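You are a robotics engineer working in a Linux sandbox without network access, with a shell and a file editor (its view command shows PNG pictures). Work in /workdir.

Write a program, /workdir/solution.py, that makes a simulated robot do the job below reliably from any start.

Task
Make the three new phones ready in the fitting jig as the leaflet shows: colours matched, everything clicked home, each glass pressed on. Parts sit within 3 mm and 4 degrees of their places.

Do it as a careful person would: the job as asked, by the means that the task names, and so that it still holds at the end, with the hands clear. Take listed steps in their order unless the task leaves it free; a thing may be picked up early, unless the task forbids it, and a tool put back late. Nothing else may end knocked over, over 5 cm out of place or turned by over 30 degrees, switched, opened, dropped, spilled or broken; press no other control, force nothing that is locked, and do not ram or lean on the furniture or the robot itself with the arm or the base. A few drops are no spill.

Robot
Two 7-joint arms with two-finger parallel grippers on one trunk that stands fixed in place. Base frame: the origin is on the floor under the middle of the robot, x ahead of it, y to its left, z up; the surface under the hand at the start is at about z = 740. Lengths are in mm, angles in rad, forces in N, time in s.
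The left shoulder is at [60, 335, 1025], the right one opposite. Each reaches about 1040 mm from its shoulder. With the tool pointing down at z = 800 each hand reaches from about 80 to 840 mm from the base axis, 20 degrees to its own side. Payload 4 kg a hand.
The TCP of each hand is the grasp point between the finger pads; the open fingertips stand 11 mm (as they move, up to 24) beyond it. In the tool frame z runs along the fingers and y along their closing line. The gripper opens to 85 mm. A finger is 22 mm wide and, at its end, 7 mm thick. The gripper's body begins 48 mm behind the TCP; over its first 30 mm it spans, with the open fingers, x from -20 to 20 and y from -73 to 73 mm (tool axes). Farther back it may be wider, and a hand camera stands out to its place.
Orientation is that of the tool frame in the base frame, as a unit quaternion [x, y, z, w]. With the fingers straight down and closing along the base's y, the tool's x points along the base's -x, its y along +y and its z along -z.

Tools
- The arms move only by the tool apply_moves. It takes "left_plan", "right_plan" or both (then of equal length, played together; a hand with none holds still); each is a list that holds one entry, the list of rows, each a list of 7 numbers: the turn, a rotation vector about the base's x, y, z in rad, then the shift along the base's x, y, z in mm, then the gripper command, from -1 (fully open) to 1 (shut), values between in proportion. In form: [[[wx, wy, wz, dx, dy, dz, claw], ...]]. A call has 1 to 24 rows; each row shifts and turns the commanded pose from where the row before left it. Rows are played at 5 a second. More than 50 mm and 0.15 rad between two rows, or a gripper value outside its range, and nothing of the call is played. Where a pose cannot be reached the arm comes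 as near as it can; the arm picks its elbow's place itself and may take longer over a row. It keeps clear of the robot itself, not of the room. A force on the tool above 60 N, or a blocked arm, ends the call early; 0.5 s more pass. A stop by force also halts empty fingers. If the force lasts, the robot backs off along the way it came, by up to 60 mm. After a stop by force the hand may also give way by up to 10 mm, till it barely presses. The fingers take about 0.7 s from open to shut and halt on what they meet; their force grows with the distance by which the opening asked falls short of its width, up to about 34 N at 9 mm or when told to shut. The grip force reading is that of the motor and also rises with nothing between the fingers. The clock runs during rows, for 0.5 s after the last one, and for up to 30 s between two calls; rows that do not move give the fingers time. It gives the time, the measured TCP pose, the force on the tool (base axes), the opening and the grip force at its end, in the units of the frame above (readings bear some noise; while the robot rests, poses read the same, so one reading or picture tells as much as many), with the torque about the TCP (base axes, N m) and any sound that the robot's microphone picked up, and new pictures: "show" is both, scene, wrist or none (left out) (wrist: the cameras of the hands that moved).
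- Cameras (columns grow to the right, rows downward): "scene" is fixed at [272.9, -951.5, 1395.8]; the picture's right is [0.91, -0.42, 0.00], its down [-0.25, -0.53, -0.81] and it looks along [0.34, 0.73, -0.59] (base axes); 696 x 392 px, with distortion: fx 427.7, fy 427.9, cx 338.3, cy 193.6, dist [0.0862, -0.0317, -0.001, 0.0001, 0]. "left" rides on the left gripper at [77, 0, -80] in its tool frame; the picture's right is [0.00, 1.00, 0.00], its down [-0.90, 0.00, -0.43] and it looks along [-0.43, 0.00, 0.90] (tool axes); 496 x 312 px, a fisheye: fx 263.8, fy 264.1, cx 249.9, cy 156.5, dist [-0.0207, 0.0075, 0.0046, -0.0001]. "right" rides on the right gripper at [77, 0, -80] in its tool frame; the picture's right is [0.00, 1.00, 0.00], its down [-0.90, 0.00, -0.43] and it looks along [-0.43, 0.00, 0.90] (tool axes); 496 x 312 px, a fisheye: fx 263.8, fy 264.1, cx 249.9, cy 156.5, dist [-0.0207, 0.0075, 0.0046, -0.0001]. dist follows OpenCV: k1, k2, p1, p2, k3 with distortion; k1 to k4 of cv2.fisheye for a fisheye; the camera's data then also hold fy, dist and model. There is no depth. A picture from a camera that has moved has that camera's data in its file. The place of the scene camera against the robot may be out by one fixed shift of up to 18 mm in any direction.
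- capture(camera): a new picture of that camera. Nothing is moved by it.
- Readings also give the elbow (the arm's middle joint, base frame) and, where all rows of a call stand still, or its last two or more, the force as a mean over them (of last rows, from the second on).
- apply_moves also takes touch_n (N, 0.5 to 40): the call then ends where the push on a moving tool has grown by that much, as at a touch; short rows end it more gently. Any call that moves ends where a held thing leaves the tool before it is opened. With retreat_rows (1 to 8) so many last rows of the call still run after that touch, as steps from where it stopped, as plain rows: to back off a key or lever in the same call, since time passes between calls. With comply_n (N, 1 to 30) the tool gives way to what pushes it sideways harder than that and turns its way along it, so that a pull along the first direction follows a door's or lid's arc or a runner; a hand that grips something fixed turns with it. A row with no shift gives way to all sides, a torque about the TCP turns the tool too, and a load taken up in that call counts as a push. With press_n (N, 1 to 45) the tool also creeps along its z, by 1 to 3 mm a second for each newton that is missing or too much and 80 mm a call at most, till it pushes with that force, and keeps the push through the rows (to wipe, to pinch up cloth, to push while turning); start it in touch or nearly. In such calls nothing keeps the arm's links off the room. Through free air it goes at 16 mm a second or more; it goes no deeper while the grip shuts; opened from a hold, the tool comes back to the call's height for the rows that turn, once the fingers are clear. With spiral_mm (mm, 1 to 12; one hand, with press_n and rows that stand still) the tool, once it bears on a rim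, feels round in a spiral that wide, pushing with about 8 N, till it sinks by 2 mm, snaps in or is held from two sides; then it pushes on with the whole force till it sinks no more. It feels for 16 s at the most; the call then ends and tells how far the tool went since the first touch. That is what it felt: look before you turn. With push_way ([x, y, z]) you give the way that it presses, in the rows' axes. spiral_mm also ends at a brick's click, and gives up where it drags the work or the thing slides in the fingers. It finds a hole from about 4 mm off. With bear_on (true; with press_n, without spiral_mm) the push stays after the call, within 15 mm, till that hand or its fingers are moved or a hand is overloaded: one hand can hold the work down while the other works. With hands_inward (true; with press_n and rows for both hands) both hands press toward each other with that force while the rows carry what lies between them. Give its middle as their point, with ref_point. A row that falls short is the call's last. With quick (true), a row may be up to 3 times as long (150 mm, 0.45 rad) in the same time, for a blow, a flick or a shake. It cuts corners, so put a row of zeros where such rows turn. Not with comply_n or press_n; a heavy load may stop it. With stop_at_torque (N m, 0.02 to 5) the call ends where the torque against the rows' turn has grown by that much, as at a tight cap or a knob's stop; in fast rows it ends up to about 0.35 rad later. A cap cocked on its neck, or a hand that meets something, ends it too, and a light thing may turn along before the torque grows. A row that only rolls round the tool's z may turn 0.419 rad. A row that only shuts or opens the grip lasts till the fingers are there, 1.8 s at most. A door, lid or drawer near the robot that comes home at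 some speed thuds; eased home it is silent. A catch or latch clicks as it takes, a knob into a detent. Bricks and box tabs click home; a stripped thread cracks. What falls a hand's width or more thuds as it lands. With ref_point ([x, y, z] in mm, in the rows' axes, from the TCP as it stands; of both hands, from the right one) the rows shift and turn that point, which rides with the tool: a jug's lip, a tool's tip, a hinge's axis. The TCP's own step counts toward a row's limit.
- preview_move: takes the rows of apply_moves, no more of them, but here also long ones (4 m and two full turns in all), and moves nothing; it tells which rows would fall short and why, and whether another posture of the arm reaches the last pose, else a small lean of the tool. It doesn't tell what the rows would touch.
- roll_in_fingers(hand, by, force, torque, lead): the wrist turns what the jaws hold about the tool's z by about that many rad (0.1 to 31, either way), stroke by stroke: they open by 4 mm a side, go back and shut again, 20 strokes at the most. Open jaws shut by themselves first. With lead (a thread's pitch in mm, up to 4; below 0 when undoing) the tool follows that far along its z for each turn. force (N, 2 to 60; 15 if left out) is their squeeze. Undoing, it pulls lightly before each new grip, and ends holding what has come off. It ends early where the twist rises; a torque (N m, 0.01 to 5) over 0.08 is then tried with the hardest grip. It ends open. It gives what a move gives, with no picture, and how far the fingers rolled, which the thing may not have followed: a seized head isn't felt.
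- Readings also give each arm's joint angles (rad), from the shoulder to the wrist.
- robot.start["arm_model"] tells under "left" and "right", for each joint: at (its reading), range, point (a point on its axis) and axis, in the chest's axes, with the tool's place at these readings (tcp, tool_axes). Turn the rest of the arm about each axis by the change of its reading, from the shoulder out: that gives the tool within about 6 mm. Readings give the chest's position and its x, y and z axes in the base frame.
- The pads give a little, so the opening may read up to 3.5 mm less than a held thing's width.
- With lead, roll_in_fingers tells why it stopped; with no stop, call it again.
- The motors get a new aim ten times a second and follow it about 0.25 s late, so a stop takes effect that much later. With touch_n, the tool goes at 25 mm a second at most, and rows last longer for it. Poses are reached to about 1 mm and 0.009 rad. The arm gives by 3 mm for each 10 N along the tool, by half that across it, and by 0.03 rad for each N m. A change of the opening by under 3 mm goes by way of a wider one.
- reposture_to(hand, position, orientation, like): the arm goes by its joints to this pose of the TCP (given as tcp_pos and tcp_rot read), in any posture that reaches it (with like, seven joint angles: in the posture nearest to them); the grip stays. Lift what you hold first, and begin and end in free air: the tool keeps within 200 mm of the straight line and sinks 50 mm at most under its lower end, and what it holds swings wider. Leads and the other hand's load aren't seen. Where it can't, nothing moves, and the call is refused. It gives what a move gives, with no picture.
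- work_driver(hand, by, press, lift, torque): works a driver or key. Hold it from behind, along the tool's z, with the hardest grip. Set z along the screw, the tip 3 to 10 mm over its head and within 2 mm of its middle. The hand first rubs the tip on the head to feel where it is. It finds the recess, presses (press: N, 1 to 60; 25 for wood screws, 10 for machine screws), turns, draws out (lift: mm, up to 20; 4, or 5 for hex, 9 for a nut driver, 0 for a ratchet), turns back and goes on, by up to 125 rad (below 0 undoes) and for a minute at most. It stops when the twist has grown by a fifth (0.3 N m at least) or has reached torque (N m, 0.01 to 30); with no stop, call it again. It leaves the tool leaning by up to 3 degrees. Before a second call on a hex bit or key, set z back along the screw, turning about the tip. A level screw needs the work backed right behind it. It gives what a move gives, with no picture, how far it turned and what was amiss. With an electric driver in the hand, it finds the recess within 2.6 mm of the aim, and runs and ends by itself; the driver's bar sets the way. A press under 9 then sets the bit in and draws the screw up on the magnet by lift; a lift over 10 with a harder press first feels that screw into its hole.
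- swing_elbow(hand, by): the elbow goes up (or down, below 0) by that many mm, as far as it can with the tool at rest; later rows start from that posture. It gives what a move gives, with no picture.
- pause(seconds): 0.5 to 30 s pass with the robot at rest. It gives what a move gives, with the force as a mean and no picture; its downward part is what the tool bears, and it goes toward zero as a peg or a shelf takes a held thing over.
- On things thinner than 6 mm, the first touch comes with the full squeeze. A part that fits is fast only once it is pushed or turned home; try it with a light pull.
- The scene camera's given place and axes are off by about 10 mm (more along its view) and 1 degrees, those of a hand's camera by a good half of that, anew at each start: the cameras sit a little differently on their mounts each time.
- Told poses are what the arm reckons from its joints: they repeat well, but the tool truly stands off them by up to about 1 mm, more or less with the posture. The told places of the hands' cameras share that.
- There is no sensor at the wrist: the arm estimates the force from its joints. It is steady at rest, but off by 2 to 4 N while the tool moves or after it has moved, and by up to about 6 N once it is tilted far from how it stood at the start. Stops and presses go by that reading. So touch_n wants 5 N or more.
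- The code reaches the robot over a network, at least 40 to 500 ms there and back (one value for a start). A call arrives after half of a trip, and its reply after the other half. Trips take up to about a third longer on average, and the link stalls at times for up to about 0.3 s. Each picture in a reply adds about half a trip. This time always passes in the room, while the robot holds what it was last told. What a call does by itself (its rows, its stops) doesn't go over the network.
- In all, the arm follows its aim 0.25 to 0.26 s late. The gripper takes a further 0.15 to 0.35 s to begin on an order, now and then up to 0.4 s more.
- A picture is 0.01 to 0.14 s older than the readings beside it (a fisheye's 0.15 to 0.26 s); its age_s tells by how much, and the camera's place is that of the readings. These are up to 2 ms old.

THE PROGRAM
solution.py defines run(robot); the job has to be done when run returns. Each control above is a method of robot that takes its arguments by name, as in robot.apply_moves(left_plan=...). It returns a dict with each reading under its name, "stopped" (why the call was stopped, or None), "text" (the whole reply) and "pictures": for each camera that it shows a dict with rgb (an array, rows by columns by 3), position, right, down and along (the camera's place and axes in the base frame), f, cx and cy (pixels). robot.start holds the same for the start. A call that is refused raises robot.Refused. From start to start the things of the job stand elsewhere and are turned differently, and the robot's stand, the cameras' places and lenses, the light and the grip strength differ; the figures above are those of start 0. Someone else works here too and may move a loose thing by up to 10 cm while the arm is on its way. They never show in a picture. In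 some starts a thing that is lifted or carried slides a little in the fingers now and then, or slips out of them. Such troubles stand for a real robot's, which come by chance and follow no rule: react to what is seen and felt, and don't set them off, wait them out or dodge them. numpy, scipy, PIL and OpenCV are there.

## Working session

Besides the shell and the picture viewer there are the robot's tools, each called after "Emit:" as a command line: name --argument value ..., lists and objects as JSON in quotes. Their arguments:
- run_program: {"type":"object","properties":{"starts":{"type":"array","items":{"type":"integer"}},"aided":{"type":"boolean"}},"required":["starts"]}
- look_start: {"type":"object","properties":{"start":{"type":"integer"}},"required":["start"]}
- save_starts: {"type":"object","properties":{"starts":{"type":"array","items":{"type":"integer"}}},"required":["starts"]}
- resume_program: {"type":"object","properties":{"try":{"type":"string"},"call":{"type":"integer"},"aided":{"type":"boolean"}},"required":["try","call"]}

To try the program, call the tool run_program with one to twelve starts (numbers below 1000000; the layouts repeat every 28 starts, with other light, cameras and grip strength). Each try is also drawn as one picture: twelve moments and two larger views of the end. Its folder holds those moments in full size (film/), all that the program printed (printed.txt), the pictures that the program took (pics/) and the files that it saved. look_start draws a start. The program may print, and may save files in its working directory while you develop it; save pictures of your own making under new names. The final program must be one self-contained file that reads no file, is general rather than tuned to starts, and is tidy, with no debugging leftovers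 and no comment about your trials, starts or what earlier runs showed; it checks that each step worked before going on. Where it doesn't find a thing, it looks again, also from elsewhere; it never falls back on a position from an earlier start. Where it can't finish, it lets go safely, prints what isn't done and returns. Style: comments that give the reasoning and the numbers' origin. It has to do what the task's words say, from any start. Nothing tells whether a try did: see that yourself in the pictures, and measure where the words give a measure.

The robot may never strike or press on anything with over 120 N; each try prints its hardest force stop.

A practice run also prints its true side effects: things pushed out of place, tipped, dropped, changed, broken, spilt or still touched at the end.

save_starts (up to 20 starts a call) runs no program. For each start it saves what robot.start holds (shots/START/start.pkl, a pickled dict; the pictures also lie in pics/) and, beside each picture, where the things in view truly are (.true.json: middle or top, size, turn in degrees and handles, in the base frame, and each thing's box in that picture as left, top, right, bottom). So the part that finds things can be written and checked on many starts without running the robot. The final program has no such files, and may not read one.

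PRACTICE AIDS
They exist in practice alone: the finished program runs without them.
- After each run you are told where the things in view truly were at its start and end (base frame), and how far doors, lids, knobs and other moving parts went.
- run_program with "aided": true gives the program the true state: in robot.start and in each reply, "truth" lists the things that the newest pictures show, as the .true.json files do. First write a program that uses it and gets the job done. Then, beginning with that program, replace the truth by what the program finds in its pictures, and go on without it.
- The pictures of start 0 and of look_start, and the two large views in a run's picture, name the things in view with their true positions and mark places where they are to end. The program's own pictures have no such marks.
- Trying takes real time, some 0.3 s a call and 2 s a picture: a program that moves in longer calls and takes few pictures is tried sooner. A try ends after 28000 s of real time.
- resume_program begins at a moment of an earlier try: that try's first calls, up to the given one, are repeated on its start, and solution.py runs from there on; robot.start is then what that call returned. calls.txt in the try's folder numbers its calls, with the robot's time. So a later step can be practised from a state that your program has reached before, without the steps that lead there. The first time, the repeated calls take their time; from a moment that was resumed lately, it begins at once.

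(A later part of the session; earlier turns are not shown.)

```bash
cd /workdir; cat src/d_jig.py src/e_parts.py
```

```text
# ---------------------------------------------------------------- the jig

JIG_TOP = TABLE + 12
JIG_SIZE = (173.0, 305.0)
BAYS = (100.0, 0.0, -100.0)            # their middles along the jig's y
HOLDER_TOP, HOLE_PITCH = TABLE + 10, 85.0


def pad_edge():
    """The straight parts of the three dark pads' edges, clear of the corner brackets."""
    points, normals = rounded_outline(124, 60, 0.1, 3.5)
    free = (abs(points[:, 0]) < 39) | (abs(points[:, 1]) < 15)
    return Edge("pad", np.concatenate([points[free] + y * Y for y in BAYS]),
                np.tile(normals[free], (3, 1)))


def find_jig(view):
    """The jig's rough pose from its teal plate, if the picture shows all of it."""
    step = 2.0
    grid = level_grid([600, 0, JIG_TOP], 300, 450, step)
    teal, seen = view.chart("teal", grid)
    plate = cv2.morphologyEx(((teal > 0.5) & seen).astype(np.uint8), cv2.MORPH_CLOSE, np.ones((5, 5)))
    plate = cv2.morphologyEx(plate, cv2.MORPH_OPEN, np.ones((4, 4)))
    for contour in cv2.findContours(plate, cv2.RETR_EXTERNAL, cv2.CHAIN_APPROX_SIMPLE)[0]:
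        (x, y), sides, degrees = cv2.minAreaRect(contour[..., ::-1].copy())
        if np.allclose(np.sort(sides) * step, JIG_SIZE, rtol=0.12):
            yaw = np.radians(degrees + 90 * (sides[0] > sides[1]))
            return Pose.level(*(grid[0, 0] + step * np.array([x, y, 0])), wrap(2 * yaw) / 2)
    return None


def fit_mount(hand, jig, views):
    """Solve for the camera's mount and the jig's place together.

    Shifted views fix the mount's turn, turned views its shift; the jig's known height
    fixes the rest. Gives the share of the pads' edges that the result explains.
    """
    pads, value = pad_edge(), np.zeros(9)

    def posed(value):
        return jig.varied([*value[6:8], 0, 0, 0, value[8]])

    # The first picture, from high up, gave the jig; it settles before the others join.
    for count, radius in [(1, 8), (1, 4), (99, 16), (99, 12), (99, 8), (99, 5), (99, 3), (99, 2), (99, 2)]:
        matches = [match_edge(view, pads, posed(value), radius) for view in views[:count]]

        def misses(value):
            return np.concatenate([m.misses(posed(value), m.view.told.varied(value[:6]))[m.found]
                                   for m in matches])

        value = robust_step(misses, [4, 4, 8, 8, 8, 8, 10, 10, 30], value, 0.5 * radius)
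        hand.mount = value[:6]
    hand.jig = posed(value)
    return (abs(misses(value)) < 1.0).sum() / max(sum(m.visible.sum() for m in matches), 1)


def calibrate(hand):
    """Find the jig and how the camera sits on this hand. Gives the pictures that it took."""
    for x, y in ((590, -30), (590, 150), (590, -200), (470, 0), (700, 0)):
        hand.travel(hand.view_pose(np.array([x, y, JIG_TOP]), 330), 920)
        views = [hand.look()]
        hand.white = views[0].table_colour()
        jig = find_jig(views[0])
        if jig is None:
            continue
        target = jig.place([0, 30 * hand.sign, 0])
        for yaw, height, aside in ((0, 170, 0.35), (0, 140, -0.2), (1.0, 190, 0), (2.1, 190, 0),
                                   (np.pi, 150, 0.3), (np.pi, 180, -0.3)):
            hand.travel(hand.view_pose(target, height, 0.3, aside, hand.sign * yaw), 800)
            views.append(hand.look())
        if fit_mount(hand, jig, views) > 0.6:
            return views
    raise Setback("the jig was not found")


def mean_chart(views, feature, points):
    """A feature at points of the jig's frame, averaged over the pictures that show them."""
    values, seen = map(np.array, zip(*(view.chart(feature, view.hand.jig.place(points)) for view in views)))
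    return (values * seen).sum(0) / np.maximum(seen.sum(0), 1)


def read_labels(views):
    """Which bay is for which colour, from the coloured labels along the jig's near edge."""
    label = level_grid([-77, 0, 0], 4, 24, 2.0)
    shown = {(colour, y): mean_chart(views, colour, label + y * Y).mean() for colour in COLOURS for y in BAYS}
    order = max(permutations(BAYS), key=lambda ys: sum(shown[pair] for pair in zip(COLOURS, ys)))
    return dict(zip(COLOURS, order))


def find_holder(views):
    """The strap holder's top in the jig's frame: a bar behind it with three dark holes."""
    step = 0.5
    grid = level_grid([150, 0, HOLDER_TOP - JIG_TOP], 55, 180, step)
    dark = mean_chart(views, "dark", grid).astype(np.float32)
    # The holes are 6 across. A cord may hide one, so no single hole counts for too much.
    dots = np.tanh(2 * (cv2.GaussianBlur(dark, (0, 0), 1.5 / step) - cv2.GaussianBlur(dark, (0, 0), 4 / step)))
    best = (0.0, None)
    for yaw in np.arange(-0.15, 0.151, 0.005):
        rows, columns = np.round(HOLE_PITCH / step * heading(yaw + np.pi / 2)[:2]).astype(int)
        score = sum(np.roll(dots, (k * rows, k * columns), (0, 1)) for k in (-1, 0, 1))
        score[:, :columns] = score[:, -columns:] = 0
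        at = np.unravel_index(score.argmax(), score.shape)
        if score[at] > best[0]:
            best = (score[at], Pose.level(*grid[at], yaw))
    if best[0] < 0.9:
        raise Setback("the strap holder was not found")
    return best[1]


def find_leaflet(views, holder):
    """The middle of the leaflet's foot in the jig's frame: the clearest line of its length."""
    step = 2.0
    grid = level_grid([holder.p[0] + 140, 0, TABLE + 4 - JIG_TOP], 120, 400, step)
    edges = mean_chart(views, "edges", grid).astype(np.float32)
    lines = edges - (np.roll(edges, 5, 0) + np.roll(edges, -5, 0)) / 4 - 0.25
    best = (-np.inf, None)
    for yaw in np.arange(-0.2, 0.201, 0.01):
        along = np.arange(-LEAFLET_HALF, LEAFLET_HALF + 1, step)[:, None] / step * heading(yaw + np.pi / 2)[:2]
        kernel = np.zeros((61, len(along) + 10), np.float32)
        kernel[tuple(np.round(along + np.array(kernel.shape) // 2).astype(int).T)] = 1
        score = cv2.filter2D(lines, -1, kernel, borderType=cv2.BORDER_CONSTANT)
        if score.max() > best[0]:
            best = (score.max(), Pose.level(*grid[np.unravel_index(score.argmax(), score.shape)] - [2, 0, 4], yaw))
    return best[1]


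# ---------------------------------------------------------------- the flat parts

# How far a guessed pose may be off along and about its axes, in mm and mrad.
LEVEL = (6, 6, 0.05, 0.5, 0.5, 100)    # lying flat at a known height
LOOSE = (6, 6, 8, 80, 80, 100)
SLID = (4, 0.3, 3, 3, 60, 10)          # between the fingers, it can only slide along the pads
STEP = 2.0                             # mm between the points of a chart that is searched


def rounded_distance(points, length, width, radius):
    """The distance of points from a rounded rectangle's outline, below 0 inside it."""
    q = abs(points[..., :2]) - [length / 2 - radius, width / 2 - radius]
    return np.linalg.norm(np.maximum(q, 0), axis=-1) + np.minimum(q.max(-1), 0) - radius


def likeliest(fits):
    """Of several fits, each a pose and its share of the edges, the best."""
    return max(fits, key=lambda fit: fit[1])


def over_jig(hand, point):
    return (abs(hand.jig.local(point)[:2]) < np.divide(JIG_SIZE, 2)).all()


def mean_at(view, feature, pose, points, mean=np.mean):
    """The feature's mean over those of a thing's points that the picture shows, or nan."""
    value, seen = view.chart(feature, pose.place(points))
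    return mean(value[seen]) if seen.any() else np.nan


def at_height(pose, height, eye):
    """The pose, moved along the line of sight to that height."""
    return Pose(eye + (pose.p - eye) * (height - eye[2]) / (pose.p[2] - eye[2]), pose.R)


def box(pose, x, y, half_x, half_y, top):
    """An obstacle, given in a thing's frame: middle, yaw, half sizes and the top's height."""
    slope = half_x * abs(pose.R[2, 0]) + half_y * abs(pose.R[2, 1])
    middle = pose.place([x, y, top])
    return [middle[0], middle[1], pose.yaw, half_x, half_y, middle[2] + slope]


class Part:
    """A flat part. Its frame lies in the middle of its underside, x along its length.

    size: length, width, height, corner radius. rest: how high its stand holds it over the
    table. seat: how high it lies over the jig's top once it is home. least: the lowest score
    of its pattern that is worth a closer look.
    """
    two_ways = False                   # whether it fits turned end for end
    bites = ((0.0, 1.5, 0.0),)         # grips: where along it, the tips' height over its underside, cost
    slacks = (14.0, 7.0)               # how much wider than it they come down: as a rule, and at least
    squeeze = 0.0                      # the opening asked for; 0 is the hardest grip
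    steepest = 0.28                    # the tool's pitch at which the pads still get a good hold
    rolls = (0.0,)                     # leaning across a low part, the upper finger would miss it
    hover = 16.0                       # how high over its goal it is looked at in the fingers
    snaps, push = True, 16.0           # whether it clicks home, and the force to press it with
    astride = 0.0                      # the opening of the empty fingers as they push on it

    @property
    def width(self):
        return self.size[1]

    def grip(self, spot, height, flip, pitch):
        """The tool's pose in the part's frame; the lower corner of the fingers is at that height."""
        axes = tool_axes(flip, -pitch * Y)
        tips = np.array([spot, 0, height + FINGER_HALF * abs(np.sin(pitch))])
        return Pose(tips - tip_reach(self.width) * axes[:, 2], axes)

    def boxes(self, pose):
        return [box(pose, 0, 0, self.size[0] / 2, self.size[1] / 2, self.size[2])]

    def stand(self, pose):
        """Its share of the stand under it, half a pitch (85) to each side: a plate with two rails."""
        return [box(pose, 0, 0, 55, 42, -7), box(pose, -30, 0, 3, 42, 0), box(pose, 30, 0, 3, 42, 0)]

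    def pattern(self, distance):
        """Where the feature is high and where low, by the distance from the outline."""
        return (distance > -14) & (distance < -1.5), (distance > 1.5) & (distance < 6)

    def spot(self, source, centre, reach, height):
        """Rough poses at that height, each after its score, from a match every 7.5 degrees."""
        grid = level_grid([*centre[:2], height + self.size[2]], *np.add(reach, 76), STEP)
        value, seen = source.chart(self.feature, grid)
        seen = seen.astype(np.float32)
        best, best_yaw = np.zeros(seen.shape), np.zeros(seen.shape)
        patch = level_grid([0, 0, 0], 76, 76, STEP)
        for yaw in np.arange(24) * np.pi / 24 - np.pi / 2:
            distance = rounded_distance(patch @ turn(Z * yaw), *self.size[:2], self.size[3])
            score = 0
            for zone, sign in zip(self.pattern(distance), (1, -1)):
                kernel = (zone / zone.sum()).astype(np.float32)
                cover, total = (cv2.filter2D(image, -1, kernel, borderType=cv2.BORDER_CONSTANT)
                                for image in (seen, value * seen))
                score = score + np.where(cover > 0.7, sign * total / np.maximum(cover, 0.7), -9)
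            best_yaw[score > best] = yaw
            best = np.maximum(best, score)
        found = []
        while best.max() > self.least and len(found) < 12:
            at = np.unravel_index(best.argmax(), best.shape)
            found.append((best[at], Pose.level(*grid[at][:2], height, best_yaw[at])))
            best[flat_distance(grid, grid[at]) < 45] = 0
        return found

    def lying(self, rough, view):
        """Level poses that look like a rough one in the picture, at the heights where it may lie flat."""
        heights = [JIG_TOP + self.seat] if over_jig(view.hand, rough.p) else {TABLE, TABLE + self.rest}
        return [at_height(Pose.level(*rough.p, rough.yaw), height, view.camera.p) for height in heights]

    def slide(self, starts, view):
        """The best fit near one of these poses that keeps its height and its tilt."""
        fits = []
        for x, y in ((0, 0), (5, 0), (-5, 0), (0, 11), (0, -11), (11, 0), (-11, 0)):    # past look-alike edges
            fits += [fit_edges(self, start.varied([x, y, 0, 0, 0, 0]), [view], LEVEL) for start in starts]
            if likeliest(fits)[1] > 0.88:
                break
        return likeliest(fits)

    def fit(self, rough, view):
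        """The exact pose near a rough one, and the share of the edges that bear it out.

        One picture tells height and tilt poorly, so they are freed only on clear evidence.
        """
        level, share = self.slide(self.lying(rough, view), view)
        if share > 0.8:
            return level, share
        free, better = likeliest(fit_edges(self, start, [view], LOOSE) for start in (rough, level))
        return (free, better) if better > share + 0.15 and self.can_lie(free) else (level, share)

    def triangulate(self, pose, views):
        """The same from two pictures, which tell the height to about 2 mm."""
        free, share = likeliest(fit_edges(self, at_height(pose, pose.p[2] + rise, views[0].camera.p), views, LOOSE)
                                for rise in (0, -7, 7, -14, 14))
        level = min(self.lying(free, views[0]), key=lambda start: abs(start.p[2] - free.p[2]))
        level, its_share = fit_edges(self, level, views, LEVEL)
        flat = abs(level.p[2] - free.p[2]) < 2.5 and (free.tilt < 0.05 or its_share > share - 0.15)
        if flat or free.p[2] < TABLE + 3 or its_share > share or not self.can_lie(free):
            return level, its_share
        return free, share

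    def refit(self, pose, view):
        """Bring up to date a pose whose height and tilt are known."""
        return self.slide([pose], view)

    def can_lie(self, pose):
        """Whether it is over the table, with its lowest corner no higher than a finished phone."""
        corners = pose.place(rounded_outline(*self.size[:2], 1.0, 200.0)[0])
        return pose.p[2] > TABLE - 6 and corners[:, 2].min() < TABLE + 28

    def likeness(self, view, pose):
        """How well the thing's shade suits such a part, from 0 to 1; other things have its outline too."""
        return 1.0

    def settle(self, rough, view, unmarked=0.49):
        """As fit, with x toward the part's far end. A thing counts for less without its marks."""
        pose, share = self.fit(rough, view)
        share *= max(np.nan_to_num(self.likeness(view, pose)), 0.3)
        if self.two_ways:
            return pose, share
        ahead, behind = np.nan_to_num([self.mark(view, way) for way in (pose, pose.reversed())])
        return pose if ahead > behind else pose.reversed(), share * (1 if abs(ahead - behind) > 0.25 else unmarked)

    def in_hand(self, expected, view):
        """Where the part truly is between the fingers; None if it isn't seen there."""
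        fits = [fit_edges(self, expected, [view], spread, radii) for spread, radii in
                (((4, 0.3, 0.05, 0.5, 0.5, 5), (6, 4, 3, 2)), (SLID, (6, 4, 3, 2)), (SLID, (20, 12, 7, 4, 3, 2)))]
        pose, share = likeliest((pose, share - 0.08 * k) for k, (pose, share) in enumerate(fits))
        return pose if share > 0.35 else None


class Case(Part):
    """A tray with a gap in each long wall, a camera hole and an eyelet at its far end."""
    size, rest, seat, least = (127.0, 62.0, 7.0, 9.5), 0.0, 0.0, 0.55
    bites, squeeze = ((-27.0, 1.5, 0.0), (27.0, 1.5, 0.0)), 56.0    # beside the gaps, and gently
    snaps, push = False, 8.0                      # it only lies between the bay's brackets
    EYELET = np.array([72.5, 12.0, 6.0])

    def __init__(self, colour):
        self.name, self.feature = f"{colour} case", colour

    def boxes(self, pose):
        return [box(pose, 0, 0, 63.5, 31, 1.5), box(pose, *self.EYELET[:2], 6, 6, 6),
                *(box(pose, 62 * end, 0, 2, 31, 7) for end in (1, -1)),
                *(box(pose, 39 * end, 29.5 * side, 24.5, 2, 7) for end, side in product((1, -1), repeat=2))]

    def edges(self, eye):
        points, normals = rounded_outline(126.5, 61.8, 9.5, 2.5)    # its rim and foot are rounded off
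        whole = (abs(points[:, 0]) > 17) & ((abs(points[:, 0]) < 60) | (abs(points[:, 1]) < 4)
                                            | (points[:, 0] * points[:, 1] < 0))
        return [wall_edge(self.feature, points[whole], normals[whole], 1.3, 6.8, eye)]

    def mark(self, view, pose):
        ring = [self.EYELET - Z + 4.5 * heading(a) for a in np.arange(8) * np.pi / 4]
        hole = [(x, -14, 1) for x in range(32, 46, 2)]
        return np.nanmean([mean_at(view, self.feature, pose, ring),
                           1 - mean_at(view, self.feature, pose, hole), 0.0]) * 1.5


class Phone(Part):
    """Its black face ends 0.8 inside the frame; the home bar is at its near end."""
    name, feature = "phone", "dark"
    size, rest, seat, least = (122.0, 57.0, 8.3, 7.5), 11.0, 1.5, 0.5
    push = 22.0                        # it snaps at about 10 N; the reading may be 5 too high

    def edges(self, eye):
        points, normals = rounded_outline(120.5, 55.3, 7, 2.5)
        return [Edge("dark", points + self.size[2] * Z, normals, least=0.2)]

    def likeness(self, view, pose):
        # Its face has up to 0.3 of the table's brightness, the stand inside a bumper about 0.5.
        face = level_grid([0, 0, self.size[2]], 50, 20, 5.0)
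        return ramp(np.exp(mean_at(view, "light", pose, face, np.median)), 0.5, 0.3)

    def mark(self, view, pose):
        bar = np.array([(-55, y, self.size[2]) for y in range(-5, 6)])
        light = {d: mean_at(view, "light", pose, bar + d * X) for d in (-3.5, -1, 0, 1, 4)}
        return max(light[-1], light[0], light[1]) - max(light[-3.5], light[4])


class Bumper(Part):
    """A white frame, 3.8 wide."""
    name, feature, two_ways = "bumper", "light", True
    size, rest, seat, least = (127.0, 62.0, 5.0, 9.0), 11.0, 7.0, 0.25
    # It is so low that the fingers reach under it where they can; the case's gaps leave room for that.
    bites, squeeze = ((0.0, -2.0, 0.0), (0.0, 0.5, 1.0), (-18.0, 0.5, 2.5), (18.0, 0.5, 2.5)), 56.0
    astride = 52.0                     # a fingertip on each long rail

    def pattern(self, distance):
        return abs(distance + 2) < 2, (abs(distance + 2) > 4.5) & (abs(distance + 2) < 8)

    def edges(self, eye):
        points, normals = rounded_outline(126.7, 61.8, 9, 3.0)
        # Its walls lie in shade, so the bright band ends short of their foot.
        return [wall_edge("light", points, normals, 2.0, 5.0, eye, least=0.12),
                wall_edge("light", points - 3.8 * normals, -normals, 3.5, 4.7, eye, least=0.12)]

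    def likeness(self, view, pose):
        # It is brighter than the table and has no colour, unlike the rim of a case with a phone in it.
        rim = rounded_outline(123, 58, 7.0, 6.0)[0] + self.size[2] * Z
        light, saturation = (mean_at(view, name, pose, rim, np.median) for name in ("light", "saturation"))
        return ramp(np.exp(light), 0.55, 0.9) * ramp(saturation, 0.3, 0.15)


class Glass(Part):
    """Clear but for a pale border; its orange tab is a plate with an upright fin to grip."""
    name, feature, two_ways = "glass", "orange", True
    size, rest, seat = (117.0, 52.0, 19.0, 5.0), 8.0, 9.8
    width, bites, steepest, slacks = 2.0, ((0.0, 4.0, 0.0),), 0.42, (28.0,)
    rolls = (0.0, -0.08, 0.08, -0.16, 0.16, -0.24, 0.24)    # the pads set the fin straight
    hover = 65.0                       # any lower, its border and the bumper's rim run together
    snaps, push, astride = False, 25.0, 24.0      # a fingertip each side of the tab's plate

    class Tab:
        @staticmethod
        def edges(eye):
            plate = box_edge("orange", (-15, -8, 0.7), (15, 8, 1.7), eye, 1.5)
            fin = box_edge("orange", (-15, -1, 1.7), (15, 1, 19), eye, 1.5)
            # Where the one stands before the other, orange meets orange and shows no edge.
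            behind = eye + (fin.points - eye) * ((eye[2] - 1.7) / (eye[2] - fin.points[:, 2]))[:, None]
            share = eye[1] / (eye[1] - plate.points[:, 1] + 1e-6)
            before = eye + (plate.points - eye) * share[:, None]
            return [plate.only((share > 1) | (abs(before[:, 0]) > 16) | (abs(before[:, 2] - 10) > 10)),
                    fin.only((abs(behind[:, 0]) > 16) | (abs(behind[:, 1]) > 9))]

    def boxes(self, pose):
        return [box(pose, 0, 0, 58.5, 26, 1.7), box(pose, 0, 0, 15, 2, 19)]

    def stand(self, pose):
        return [box(pose, 0, 0, 64, 40, 0)]

    def edges(self, eye):
        points, normals = rounded_outline(115.5, 50, 4.5, 3.5)
        return [*self.Tab.edges(eye), Edge("light", points + 0.7 * Z, normals, line=True, least=0.04)]

    def spot(self, source, centre, reach, height):
        grid = level_grid([*centre[:2], height + 4], *reach, 1.0)
        orange, seen = source.chart("orange", grid)
        _, _, stats, middles = cv2.connectedComponentsWithStats(((orange > 0.5) & seen).astype(np.uint8))
        # The plate alone covers 480 square mm, and with the fin seen aslant up to twice that.
        return [(-abs(np.log(area / 650)), Pose.level(*(grid[0, 0] + [row, column, -4])))
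                for area, (column, row) in zip(stats[1:, cv2.CC_STAT_AREA], middles[1:]) if 200 < area < 2000]

    def fit(self, rough, view):
        # The tab first: the border is faint, and the print on the stand looks much like it.
        starts = [rough.varied([0, 0, 0, 0, 0, 1000 * k * np.pi / 6]) for k in range(6)]
        pose, share = likeliest(fit_edges(self.Tab, start, [view], (6, 6, 4, 30, 30, 300), (8, 5, 3, 2)) for start in starts)
        if not over_jig(view.hand, pose.p):            # a bumper's rim looks like the border too
            pose = fit_edges(self, pose, [view], (2, 2, 3, 50, 50, 40), (6, 4, 3, 2))[0]
        # The stand's print fakes up to 5 degrees of pitch; the fingers set a small tilt right.
        if pose.tilt < 0.11:
            level = min(self.lying(pose, view), key=lambda start: abs(start.p[2] - pose.p[2]))
            near = abs(level.p[2] - pose.p[2]) < 2
            pose = fit_edges(self.Tab, level, [view], LEVEL, (3, 2))[0] if near else Pose.level(*pose.p, pose.yaw)
        return pose, share * self.can_lie(pose)

    refit = fit                        # the tab, standing up, shows its height in one picture


def parts_for(colour):
    """What goes into a bay, in the leaflet's order."""
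    return Case(colour), Phone(), Bumper(), Glass()
```

```bash
cd /workdir; cat src/f_buttons.py src/g_room.py
```

```text
# ---------------------------------------------------------------- the strap buttons
# A button is a cylinder, 14 wide and 14 high, on a pin 6 long; its strap, a loop of 4 mm
# cord, leaves it 10 under the top. Its frame lies in the cylinder's middle, with z toward
# the top and x toward the strap.

BUTTON_RADIUS, BUTTON_HALF, PIN, PIN_RADIUS = 7.0, 7.0, 6.0, 2.3
BEARINGS = 12                          # directions that edges are sorted into


def edge_maps(view):
    """For each direction, how clearly an edge across it runs through each pixel (0 to 1).

    Any change of colour or shade counts, as a button may lie in a case of its own colour.
    """
    log = cv2.GaussianBlur(np.log(view.rgb), (0, 0), 0.7)
    du, dv = (cv2.Sobel(log, -1, *order, ksize=3) / 8 for order in ((1, 0), (0, 1)))
    angles = np.arange(BEARINGS) * np.pi / BEARINGS
    across = np.array([np.linalg.norm(np.cos(a) * du + np.sin(a) * dv, axis=2) for a in angles], np.float32)
    strongest = across.max(0)
    grain = 2.5 * np.median(strongest[view.clear > 0]) + 0.01
    scale = cv2.dilate(strongest, np.ones((3, 3))) + grain
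    return np.maximum(across - 0.7 * np.roll(across, BEARINGS // 2, 0), 0) / scale


def hides(button, eye, points):
    """Whether a button's cylinder lies between the points and the eye; with -eye, behind them."""
    way = unit(eye - points)[..., None, :] * np.arange(1.0, 30, 1.5)[:, None]
    x, y, z = np.moveaxis(button.local(points[..., None, :] + way), -1, 0)
    return ((np.hypot(x, y) < BUTTON_RADIUS) & (abs(z) < BUTTON_HALF)).any(-1)


class ButtonView:
    """Scores guesses of a button's pose against one picture."""

    def __init__(self, view, colour):
        # Glare can wash a button's top out and shift its hue toward that of the light.
        saturation, hue = view.chroma
        washed = (ramp(view.rgb.max(2), 0.9, 1.1) * ramp(saturation, 0.08, 0.16)
                  * ramp(abs(wrap(hue - HUES[colour][0])), 0.9, 0.7))
        self.view, self.colour = view, np.maximum(view.feature(colour), washed)
        self.edges = np.concatenate(edge_maps(view))    # stacked, so that one look-up serves all
        self.depth = cv2.distanceTransform((cv2.blur(self.colour, (3, 3)) > 0.3).astype(np.uint8), cv2.DIST_L2, 3)

    def lens(self, centres):
        """Pixels of the centres, pixels per mm round them, and unit vectors to the camera."""
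        uv = self.view.project(centres[:, None] + np.vstack([np.zeros(3), np.eye(3)]))
        return uv[:, 0], uv[:, 1:] - uv[:, :1], unit(self.view.camera.p - centres)

    def edge_at(self, uv, tangent):
        bearing = np.round((np.arctan2(tangent[..., 1], tangent[..., 0]) / np.pi + 0.5) * BEARINGS) % BEARINGS
        rows = len(self.colour)
        return sample(self.edges, np.stack([uv[..., 0], uv[..., 1].clip(0, rows - 1) + rows * bearing], -1))

    def blob(self, centres):
        """Whether the picture shows each centre, and how well it is ringed by edges; -1 where
        the colour doesn't fill a disc round it, as on a bare cord."""
        uv, slopes, _ = self.lens(centres)
        scale = np.linalg.norm(slopes, axis=(1, 2)) / np.sqrt(2)
        angles = np.arange(16) * np.pi / 8
        ring = np.stack([np.cos(angles), np.sin(angles)], 1)
        ringed = np.max([self.edge_at(uv[:, None] + radius * scale[:, None, None] * ring, ring[:, ::-1] * [-1, 1])
                         for radius in (7.0, 8.0, 9.0, 10.0)], 0).mean(1)
        return sample(self.view.clear, uv) > 0.99, np.where(sample(self.depth, uv) > 3.2 * scale, ringed, -1)

    def score(self, centres, axes):
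        """How much of each cylinder's outline and rim is seen, less what speaks against it."""
        uv, slopes, to_eye = self.lens(centres)
        facing = (axes * to_eye).sum(1, keepdims=True)
        near = axes * np.where(facing < 0, -1, 1)       # toward the end whose face is seen
        side = unit(np.cross(near, to_eye) + 1e-6)
        front = np.cross(side, near)
        a, s, f = (np.einsum("ni,nij->nj", vector, slopes)[:, None] for vector in (near, side, front))
        uv = uv[:, None]

        def rim(angles, end, radius=BUTTON_RADIUS):
            cos, sin = np.cos(angles)[:, None], np.sin(angles)[:, None]
            return uv + end * a + radius * (cos * f + sin * s), cos * s - sin * f

        steps = np.linspace(-5, 5, 5)[:, None]
        parts = [rim((np.arange(20) + 0.5) * np.pi / 10, BUTTON_HALF),
                 rim((np.arange(10) - 4.5) * np.pi / 10, -BUTTON_HALF),
                 *((uv + steps * a + way * BUTTON_RADIUS * s, a + 0 * steps) for way in (1, -1))]
        points, tangents = (np.concatenate(column, 1) for column in zip(*parts))
        # Each point counts by the length of edge that it stands for.
        lengths = np.linalg.norm(tangents, axis=2) * np.r_[[BUTTON_RADIUS * np.pi / 10] * 30, [2.5] * 10]
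        weights = lengths * (sample(self.view.clear, points) > 0.99)
        outline = (self.edge_at(points, tangents) * weights).sum(1) / np.maximum(weights.sum(1), 0.7 * lengths.sum(1))
        ring = np.arange(8) * np.pi / 4
        inside = np.concatenate([rim(ring, end, 5.0)[0] for end in (5.5, -5.5)], 1)
        foreign = ((1 - sample(self.colour, inside)) * sample(self.view.clear, inside)).mean(1)
        outside = np.concatenate([rim(ring[:5] - np.pi / 2 + (end > 0) * np.pi, end, 9.5)[0] for end in (8.5, -8.5)], 1)
        apart = ((1 - sample(self.colour, outside)) * sample(self.view.clear, outside)).mean(1)
        return outline - 0.5 * foreign + 0.12 * apart

    def pin(self, button):
        """How much speaks for a pin at the foot of that pose, or, below 0, against it.

        The pin is bare metal, light or dark by turns; it has an outline, and lacks the colour.
        """
        axis, eye = button.R[:, 2], self.view.camera.p
        side = PIN_RADIUS * unit(np.cross(axis, eye - button.p))
        stem = button.p - (BUTTON_HALF + np.linspace(1, PIN - 0.5, 6))[:, None] * axis
        uv = self.view.project(np.array([stem, stem + side, stem - side, stem + axis]))
        shown = ~hides(button, eye, stem) * sample(self.view.clear, uv[0])
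        outline = np.mean([self.edge_at(edge, uv[3] - uv[0]) for edge in uv[1:3]], 0)
        before_face = hides(button, 2 * button.p - eye, stem)
        return np.mean(shown * (outline - 0.25 + before_face * (0.5 - sample(self.colour, uv[0]))))


def axes_to_try():
    """Directions about 17 degrees apart, from upright to level."""
    return np.array([np.cos(tilt) * Z + np.sin(tilt) * heading(2 * np.pi * k / count)
                     for tilt, count in zip(np.linspace(0, np.pi / 2, 6), (1, 6, 12, 17, 20, 21))
                     for k in range(count)])


def polish_button(scorers, centre, axis):
    """Climb to the best score in ever smaller steps. Gives score, centre and axis."""
    moves = np.array(list(product((0, -1, 1), repeat=5)), float)
    for step in (1.0, 1.0, 0.6, 0.6, 0.35, 0.35, 0.2):
        first = unit(np.cross(axis, X + 0.3 * Y + 0.1 * Z))
        centres = centre + step * moves[:, :3]
        axes = unit(axis + 0.13 * step * moves[:, 3:] @ np.array([first, np.cross(axis, first)]))
        scores = np.mean([scorer.score(centres, axes) for scorer in scorers], 0)
        scores -= 0.05 * np.maximum(TABLE + BUTTON_RADIUS - 1 - centres[:, 2], 0)    # not into the table
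        centre, axis = centres[scores.argmax()], axes[scores.argmax()]
    return scores.max(), centre, axis


def button_frame(scorers, centre, axis):
    """Tell the top from the pin's end, and find the side on which the strap leaves."""
    ring = np.array([heading(a) for a in np.arange(24) * np.pi / 12])

    def reading(axis):
        frame = Pose(centre, turn(swing(Z, axis)))
        # A cord must show in all pictures; in some, the button itself stands in for it.
        root = frame.place([radius * ring - 3 * Z for radius in (9.0, 10.5, 12.0)])
        pixels = [scorer.view.project(root) for scorer in scorers]
        cord = np.min([np.maximum(sample(scorer.colour, uv), 1 - sample(scorer.view.clear, uv))
                       for scorer, uv in zip(scorers, pixels)], 0).mean(0)
        hidden = np.min([hides(frame, scorer.view.camera.p, root) for scorer in scorers], 0).mean(0)
        cord = np.convolve(np.tile(cord * (1 - 0.7 * hidden), 3), np.hanning(5) / 2, "same")[24:48]
        strap = frame.R @ ring[cord.argmax()]
        pin = np.mean([scorer.pin(frame) for scorer in scorers]) + 0.05 * axis[2]
        return Pose(centre, np.column_stack([strap, np.cross(axis, strap), axis])), pin + 0.15 * cord.max()

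    return likeliest([reading(axis), reading(-axis)])[0]


def find_button(views, colour, near, reach, avoid=()):
    """The pose of the button of that colour within `reach` of a point, and its score.

    It is not looked for at the points in `avoid`, such as a case's eyelet, which looks alike.
    """
    scorers = [ButtonView(view, colour) for view in views]
    level = level_grid([*near[:2], 0], reach, reach, 1.5).reshape(-1, 3)
    centres = np.concatenate([level + z * Z for z in np.arange(TABLE + 7, TABLE + 42, 2.0)])
    for point in avoid:
        centres = centres[np.linalg.norm(centres - point, axis=1) > 9]
    # Cheap tests first: the colour in every picture, then edges all round.
    pixels = [view.project(centres) for view in views]
    seen = np.array([sample(view.clear, uv) > 0.99 for view, uv in zip(views, pixels)])
    coloured = np.array([sample(scorer.colour, uv) > 0.3 for scorer, uv in zip(scorers, pixels)])
    centres = centres[(coloured | ~seen).all(0) & (seen.sum(0) >= 2)]
    if len(centres) == 0:
        return None, 0.0
    seen, ringed = map(np.array, zip(*(scorer.blob(centres) for scorer in scorers)))
    centres = centres[np.argsort(-(ringed * seen).sum(0))[:500]]
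    axes = axes_to_try()
    pairs = np.repeat(centres, len(axes), 0), np.tile(axes, (len(centres), 1))
    scores = np.mean([scorer.score(*pairs) for scorer in scorers], 0)
    tries = []
    for _ in range(6):
        best = scores.argmax()
        tries.append(polish_button(scorers, pairs[0][best], pairs[1][best]))
        alike = (np.linalg.norm(pairs[0] - pairs[0][best], axis=1) < 5) & (abs(pairs[1] @ pairs[1][best]) > 0.85)
        scores[alike] = -9
    score, centre, axis = max(tries, key=lambda found: found[0])
    return button_frame(scorers, centre, axis), score




# ---------------------------------------------------------------- the room

FIELD = np.array([600.0, -50.0, TABLE]), (320, 660)    # what the hands can work on: middle, half sizes
# Where each hand's camera looks from 280 mm up; the pictures overlap by a part's length.
SURVEY = {"left": [(440, 430), (440, 200), (720, 430), (720, 200), (740, 0)],
          "right": [(440, -20), (440, -240), (440, -470), (720, -500), (720, -260)]}


def gaps(points, boxes):
    """How near the points come to each box; below 0 inside it."""
    x, y, yaw, half_x, half_y, top = np.array(boxes).T
    dx, dy, cos, sin = points[:, :1] - x, points[:, 1:2] - y, np.cos(yaw), np.sin(yaw)
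    return np.maximum(np.maximum(abs(dx * cos + dy * sin) - half_x, abs(dy * cos - dx * sin) - half_y),
                      points[:, 2:] - top).min(0)


def crowding(points, boxes, inside=np.inf):
    """A cost that begins 3 mm from an obstacle, and jumps by `inside` within one."""
    room = gaps(points, boxes)
    return float((np.maximum(1 - room / 3, 0) ** 2).sum()) + (inside if room.min() < 0 else 0)


def same_place(pose, share, other):
    """Whether a fit is that of the thing at another pose. Shifted along it, most edges still match."""
    x, y, _ = abs(other.local(pose.p))
    return abs(np.sin(pose.yaw - other.yaw)) < 0.15 and y < 8 and x < (8 if share > 0.8 else 70)


@dataclass(eq=False)
class Loose:
    """A flat part that is not home yet, where it was last seen or let go."""
    part: Part
    pose: Pose
    missed: int = 0                    # how many grips at it have failed

    def overlaps(self, other):
        outline = self.pose.place(rounded_outline(*self.part.size[:2], self.part.size[3], 6.0)[0])
        return (rounded_distance(other.pose.local(outline), *other.part.size[:2], other.part.size[3]).min() < 0
                or flat_distance(self.pose.p, other.pose.p) < 20)


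class Strap:
    """A strap as it was last seen: its button's pose, and points along its cord."""

    def __init__(self, colour):
        self.colour, self.name = colour, f"{colour} strap's button"
        self.pose, self.cord = None, np.zeros((1, 3))
        self.missed = 0                # how many grips at it have failed in a row
        self.pinned = False


class Room:
    """What is known about the table and the things on it."""

    def __init__(self, robot):
        self.ear = Ear()
        self.earlier = 0               # how many of the ear's sounds came before the present step
        self.hands = [Hand(robot, side, self.ear) for side in ("left", "right")]
        self.hand = self.hands[1]      # the one at work; the other one is parked
        self.bays, self.holder = {}, None
        self.survey, self.stands, self.loose = None, [], []
        self.seated = {colour: [] for colour in COLOURS}
        self.straps = {colour: Strap(colour) for colour in COLOURS}
        self.rounds = 0                # how often the table has been surveyed anew
        self.blanks = []               # places that proved to hold no such thing: name, point

    @property
    def heard(self):
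        """The last sound of the present step, or None."""
        return self.ear.sounds[-1] if len(self.ear.sounds) > self.earlier else None

    @property
    def clicked(self):
        return self.heard == "snap"

    @property
    def joint_lost(self):
        """Whether fewer joints hold, by the ear's count, than the finished steps have made."""
        return self.ear.joints < (sum(part.snaps for parts in self.seated.values() for part in parts)
                                  + sum(strap.pinned for strap in self.straps.values()))

    def begin_step(self):
        self.earlier = len(self.ear.sounds)

    def use(self, hand):
        self.other(hand).park()
        self.hand = hand
        return hand

    def other(self, hand):
        return self.hands[hand is self.hands[0]]

    def hand_near(self, point):
        """The hand at work, unless the point lies well on the other one's side."""
        if self.hand.sign * point[1] < -60:
            self.use(self.other(self.hand))
        return self.hand

    def learn(self):
        """Calibrate both cameras, find the fixed things, and note where the loose ones lie."""
        close, wide = [], []
        for hand in self.hands[::-1]:
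            close += calibrate(self.use(hand))
            wide += self.sweep(hand)
        self.survey = Survey(wide)
        self.bays, self.holder = read_labels(close), find_holder(close)
        leaflet = find_leaflet(close + wide, self.holder)
        for hand in self.hands:
            hand.leaflet = hand.jig @ leaflet
        # Bumpers before phones, as their stand, seen through them, is dark and has a phone's shape.
        for part in (*map(Case, COLOURS), Bumper(), Phone(), Glass()):
            self.search(part)
        self.note_straps()

    def sweep(self, hand, height=280.0, aside=0.0):
        hand.set_opening(OPEN)
        views = []
        for x, y in SURVEY[hand.side]:
            hand.travel(hand.view_pose(np.array([x, y, TABLE]), height, aside=aside), 900)
            views.append(hand.look())
        return views

    def look_round(self):
        """Survey the table anew, each time from other places."""
        self.rounds += 1
        height, aside = 240 + 20 * (self.rounds % 3), 0.15 * (-1) ** self.rounds
        hands = self.hand, self.other(self.hand)
        self.survey = Survey([view for hand in hands for view in self.sweep(self.use(hand), height, aside)])

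    def withdraw(self):
        for hand in self.hands:
            hand.park()

    # -- places, as a hand reckons them

    def bay(self, hand, colour, part):
        return hand.jig @ Pose.level(0, self.bays[colour], part.seat)

    def hole(self, hand, colour):
        """The hole in the strap holder behind that colour's bay."""
        return (hand.jig @ self.holder).place([0, HOLE_PITCH * np.sign(self.bays[colour]), 0])

    def eyelet(self, hand, colour):
        return self.bay(hand, colour, Case).place(Case.EYELET)

    def obstacles(self, but=None):
        """Boxes round all that is known, but for one loose part or strap."""
        jig = self.hand.jig
        boxes = [[0, 0, 0, 9999, 9999, TABLE], *self.stands, box(jig, 0, 0, *np.divide(JIG_SIZE, 2), 0),
                 box(jig @ self.holder, 0, 0, 12, 120, 0)]
        for y, end, side in product(BAYS, (1, -1), (1, -1)):    # the bays' corner brackets
            boxes += [box(jig, 56 * end, y + 34.5 * side, 13, 2.5, 5), box(jig, 66.5 * end, y + 28 * side, 2.5, 9, 5)]
        for colour, parts in self.seated.items():
            boxes += [b for part in parts for b in part.boxes(self.bay(self.hand, colour, part))]
        boxes += [b for thing in self.loose if thing is not but for b in thing.part.boxes(thing.pose)]
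        return boxes + [box(Pose.level(*strap.pose.p), 0, 0, 8, 8, 8)
                        for strap in self.straps.values() if strap is not but and strap.pose is not None]

    def free_spot(self, near, half_x, half_y, but=None):
        """A bare place of that size on the table before the jig, within both hands' reach."""
        boxes = self.obstacles(but)[1:]
        cords = np.concatenate([strap.cord for strap in self.straps.values() if strap is not but])
        area = level_grid([0, 0, 0], half_x, half_y, 10.0).reshape(-1, 3)
        spots = level_grid([420, 0, TABLE], 60, 240, 20.0).reshape(-1, 3)

        def merit(spot):
            on_cord = np.max(abs(cords - spot)[:, :2] - [half_x, half_y], axis=1).min()
            return min(gaps(spot + area - 20 * Z, boxes).min(), on_cord, 10) - 0.01 * flat_distance(spot, near)
        return max(spots, key=merit)

    def spare_place(self, thing):
        """A pose on the table with room for a flat part and the fingers beside it."""
        return Pose.level(*self.free_spot(np.array([440, 0, TABLE]), 75, 50, but=thing))

    # -- finding things in the survey

    def is_blank(self, name, point):
        return any(name == other and flat_distance(point, place) < 30 for other, place in self.blanks)

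    def in_bay(self, pose, share):
        """Whether a fit is that of a bay: a pad, or a part that is home."""
        return any(same_place(pose, share, self.hand.jig @ Pose.level(0, y, 0)) for y in BAYS)

    def is_other(self, thing, pose, share):
        """Whether a fit is that of another loose part, or of one of the same kind that is home."""
        others = [other.pose for other in self.loose if other is not thing]
        others += [self.bay(self.hand, colour, part) for colour, parts in self.seated.items()
                   for part in parts if part.name == thing.part.name]
        return any(same_place(pose, share, other) for other in others)

    def behind_leaflet(self, points):
        """The leaflet stands up, so in a chart of the table it covers a widening strip."""
        q = self.hand.leaflet.local(points)
        return (q[..., 0] > 0) & (abs(q[..., 1]) < LEAFLET_HALF + 0.7 * q[..., 0])

    def search(self, part):
        """Note the likeliest parts of that kind in the survey, as many as are still wanted."""
        home = [other.name for parts in self.seated.values() for other in parts].count(part.name)
        count = (1 if isinstance(part, Case) else 3) - home
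        self.loose = [thing for thing in self.loose if thing.part.name != part.name]
        found = [hit for height in {TABLE, TABLE + part.rest} for hit in part.spot(self.survey, *FIELD, height)]
        roughs = [rough for _, rough in sorted(found, key=lambda hit: -hit[0])
                  if not self.behind_leaflet(rough.p) and not self.is_blank(part.name, rough.p)]
        # From so high up the marks may not show. Most parts lie level, while false fits tend to lean.
        fits = [part.settle(rough, self.survey.view_of(rough.p), unmarked=0.75) for rough in roughs[:14]]
        things = []
        for pose, share in sorted(fits, key=lambda fit: -fit[1] * (1 if fit[0].tilt < 0.02 else 0.7)):
            thing = Loose(part, pose)
            if (len(things) < count and share > 0.3 and not self.in_bay(pose, share) and not self.is_other(thing, pose, share)
                    and all(flat_distance(pose.p, other.pose.p) > 20 for other in things)):
                things.append(thing)
                self.loose.append(thing)
                if part.rest and abs(pose.p[2] - TABLE - part.rest) < 3 and pose.tilt < 0.05 and not self.rounds:
                    self.stands += part.stand(pose)

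    def strap_patches(self, source, colour, centre, reach):
        """Patches of that colour, apart from its case and the print, the most strap-like first.

        Each comes as its thickest point, where the button should be, and all its points.
        """
        grid = level_grid([*centre[:2], TABLE + 10], *reach, 1.5)
        value, seen = source.chart(colour, grid)
        label = self.hand.jig.local(grid) - [-77, self.bays[colour], 0]
        mask = (value > 0.5) & seen & ~self.behind_leaflet(grid) & (rounded_distance(label, 14, 56, 1) > 2)
        cases = [thing.pose for thing in self.loose if thing.part.feature == colour]
        for case in cases + [self.bay(self.hand, colour, Case)] * bool(self.seated[colour]):
            mask &= rounded_distance(case.local(grid), 127, 62, 9) > 5
            mask &= flat_distance(grid, case.place(Case.EYELET)) > 11
        mask = cv2.morphologyEx(mask.astype(np.uint8), cv2.MORPH_OPEN, np.ones((2, 2)))
        depth = cv2.distanceTransform(mask, cv2.DIST_L2, 3)
        count, labels = cv2.connectedComponents(cv2.dilate(mask, np.ones((7, 7))))
        patches = []
        for inside in ((labels == k) & (mask > 0) for k in range(1, count)):
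            area = inside.sum() * 1.5 ** 2
            if 100 < area < 3000:      # a whole strap covers about 1000 square mm
                patches.append((abs(np.log(area / 1000)), grid[inside][depth[inside].argmax()], grid[inside][::5]))
        return [patch[1:] for patch in sorted(patches, key=lambda patch: patch[0])]

    def note_straps(self):
        """Note where the survey shows the straps."""
        for strap in self.straps.values():
            for _, points in self.strap_patches(self.survey, strap.colour, *FIELD)[:1]:
                strap.cord = points
```

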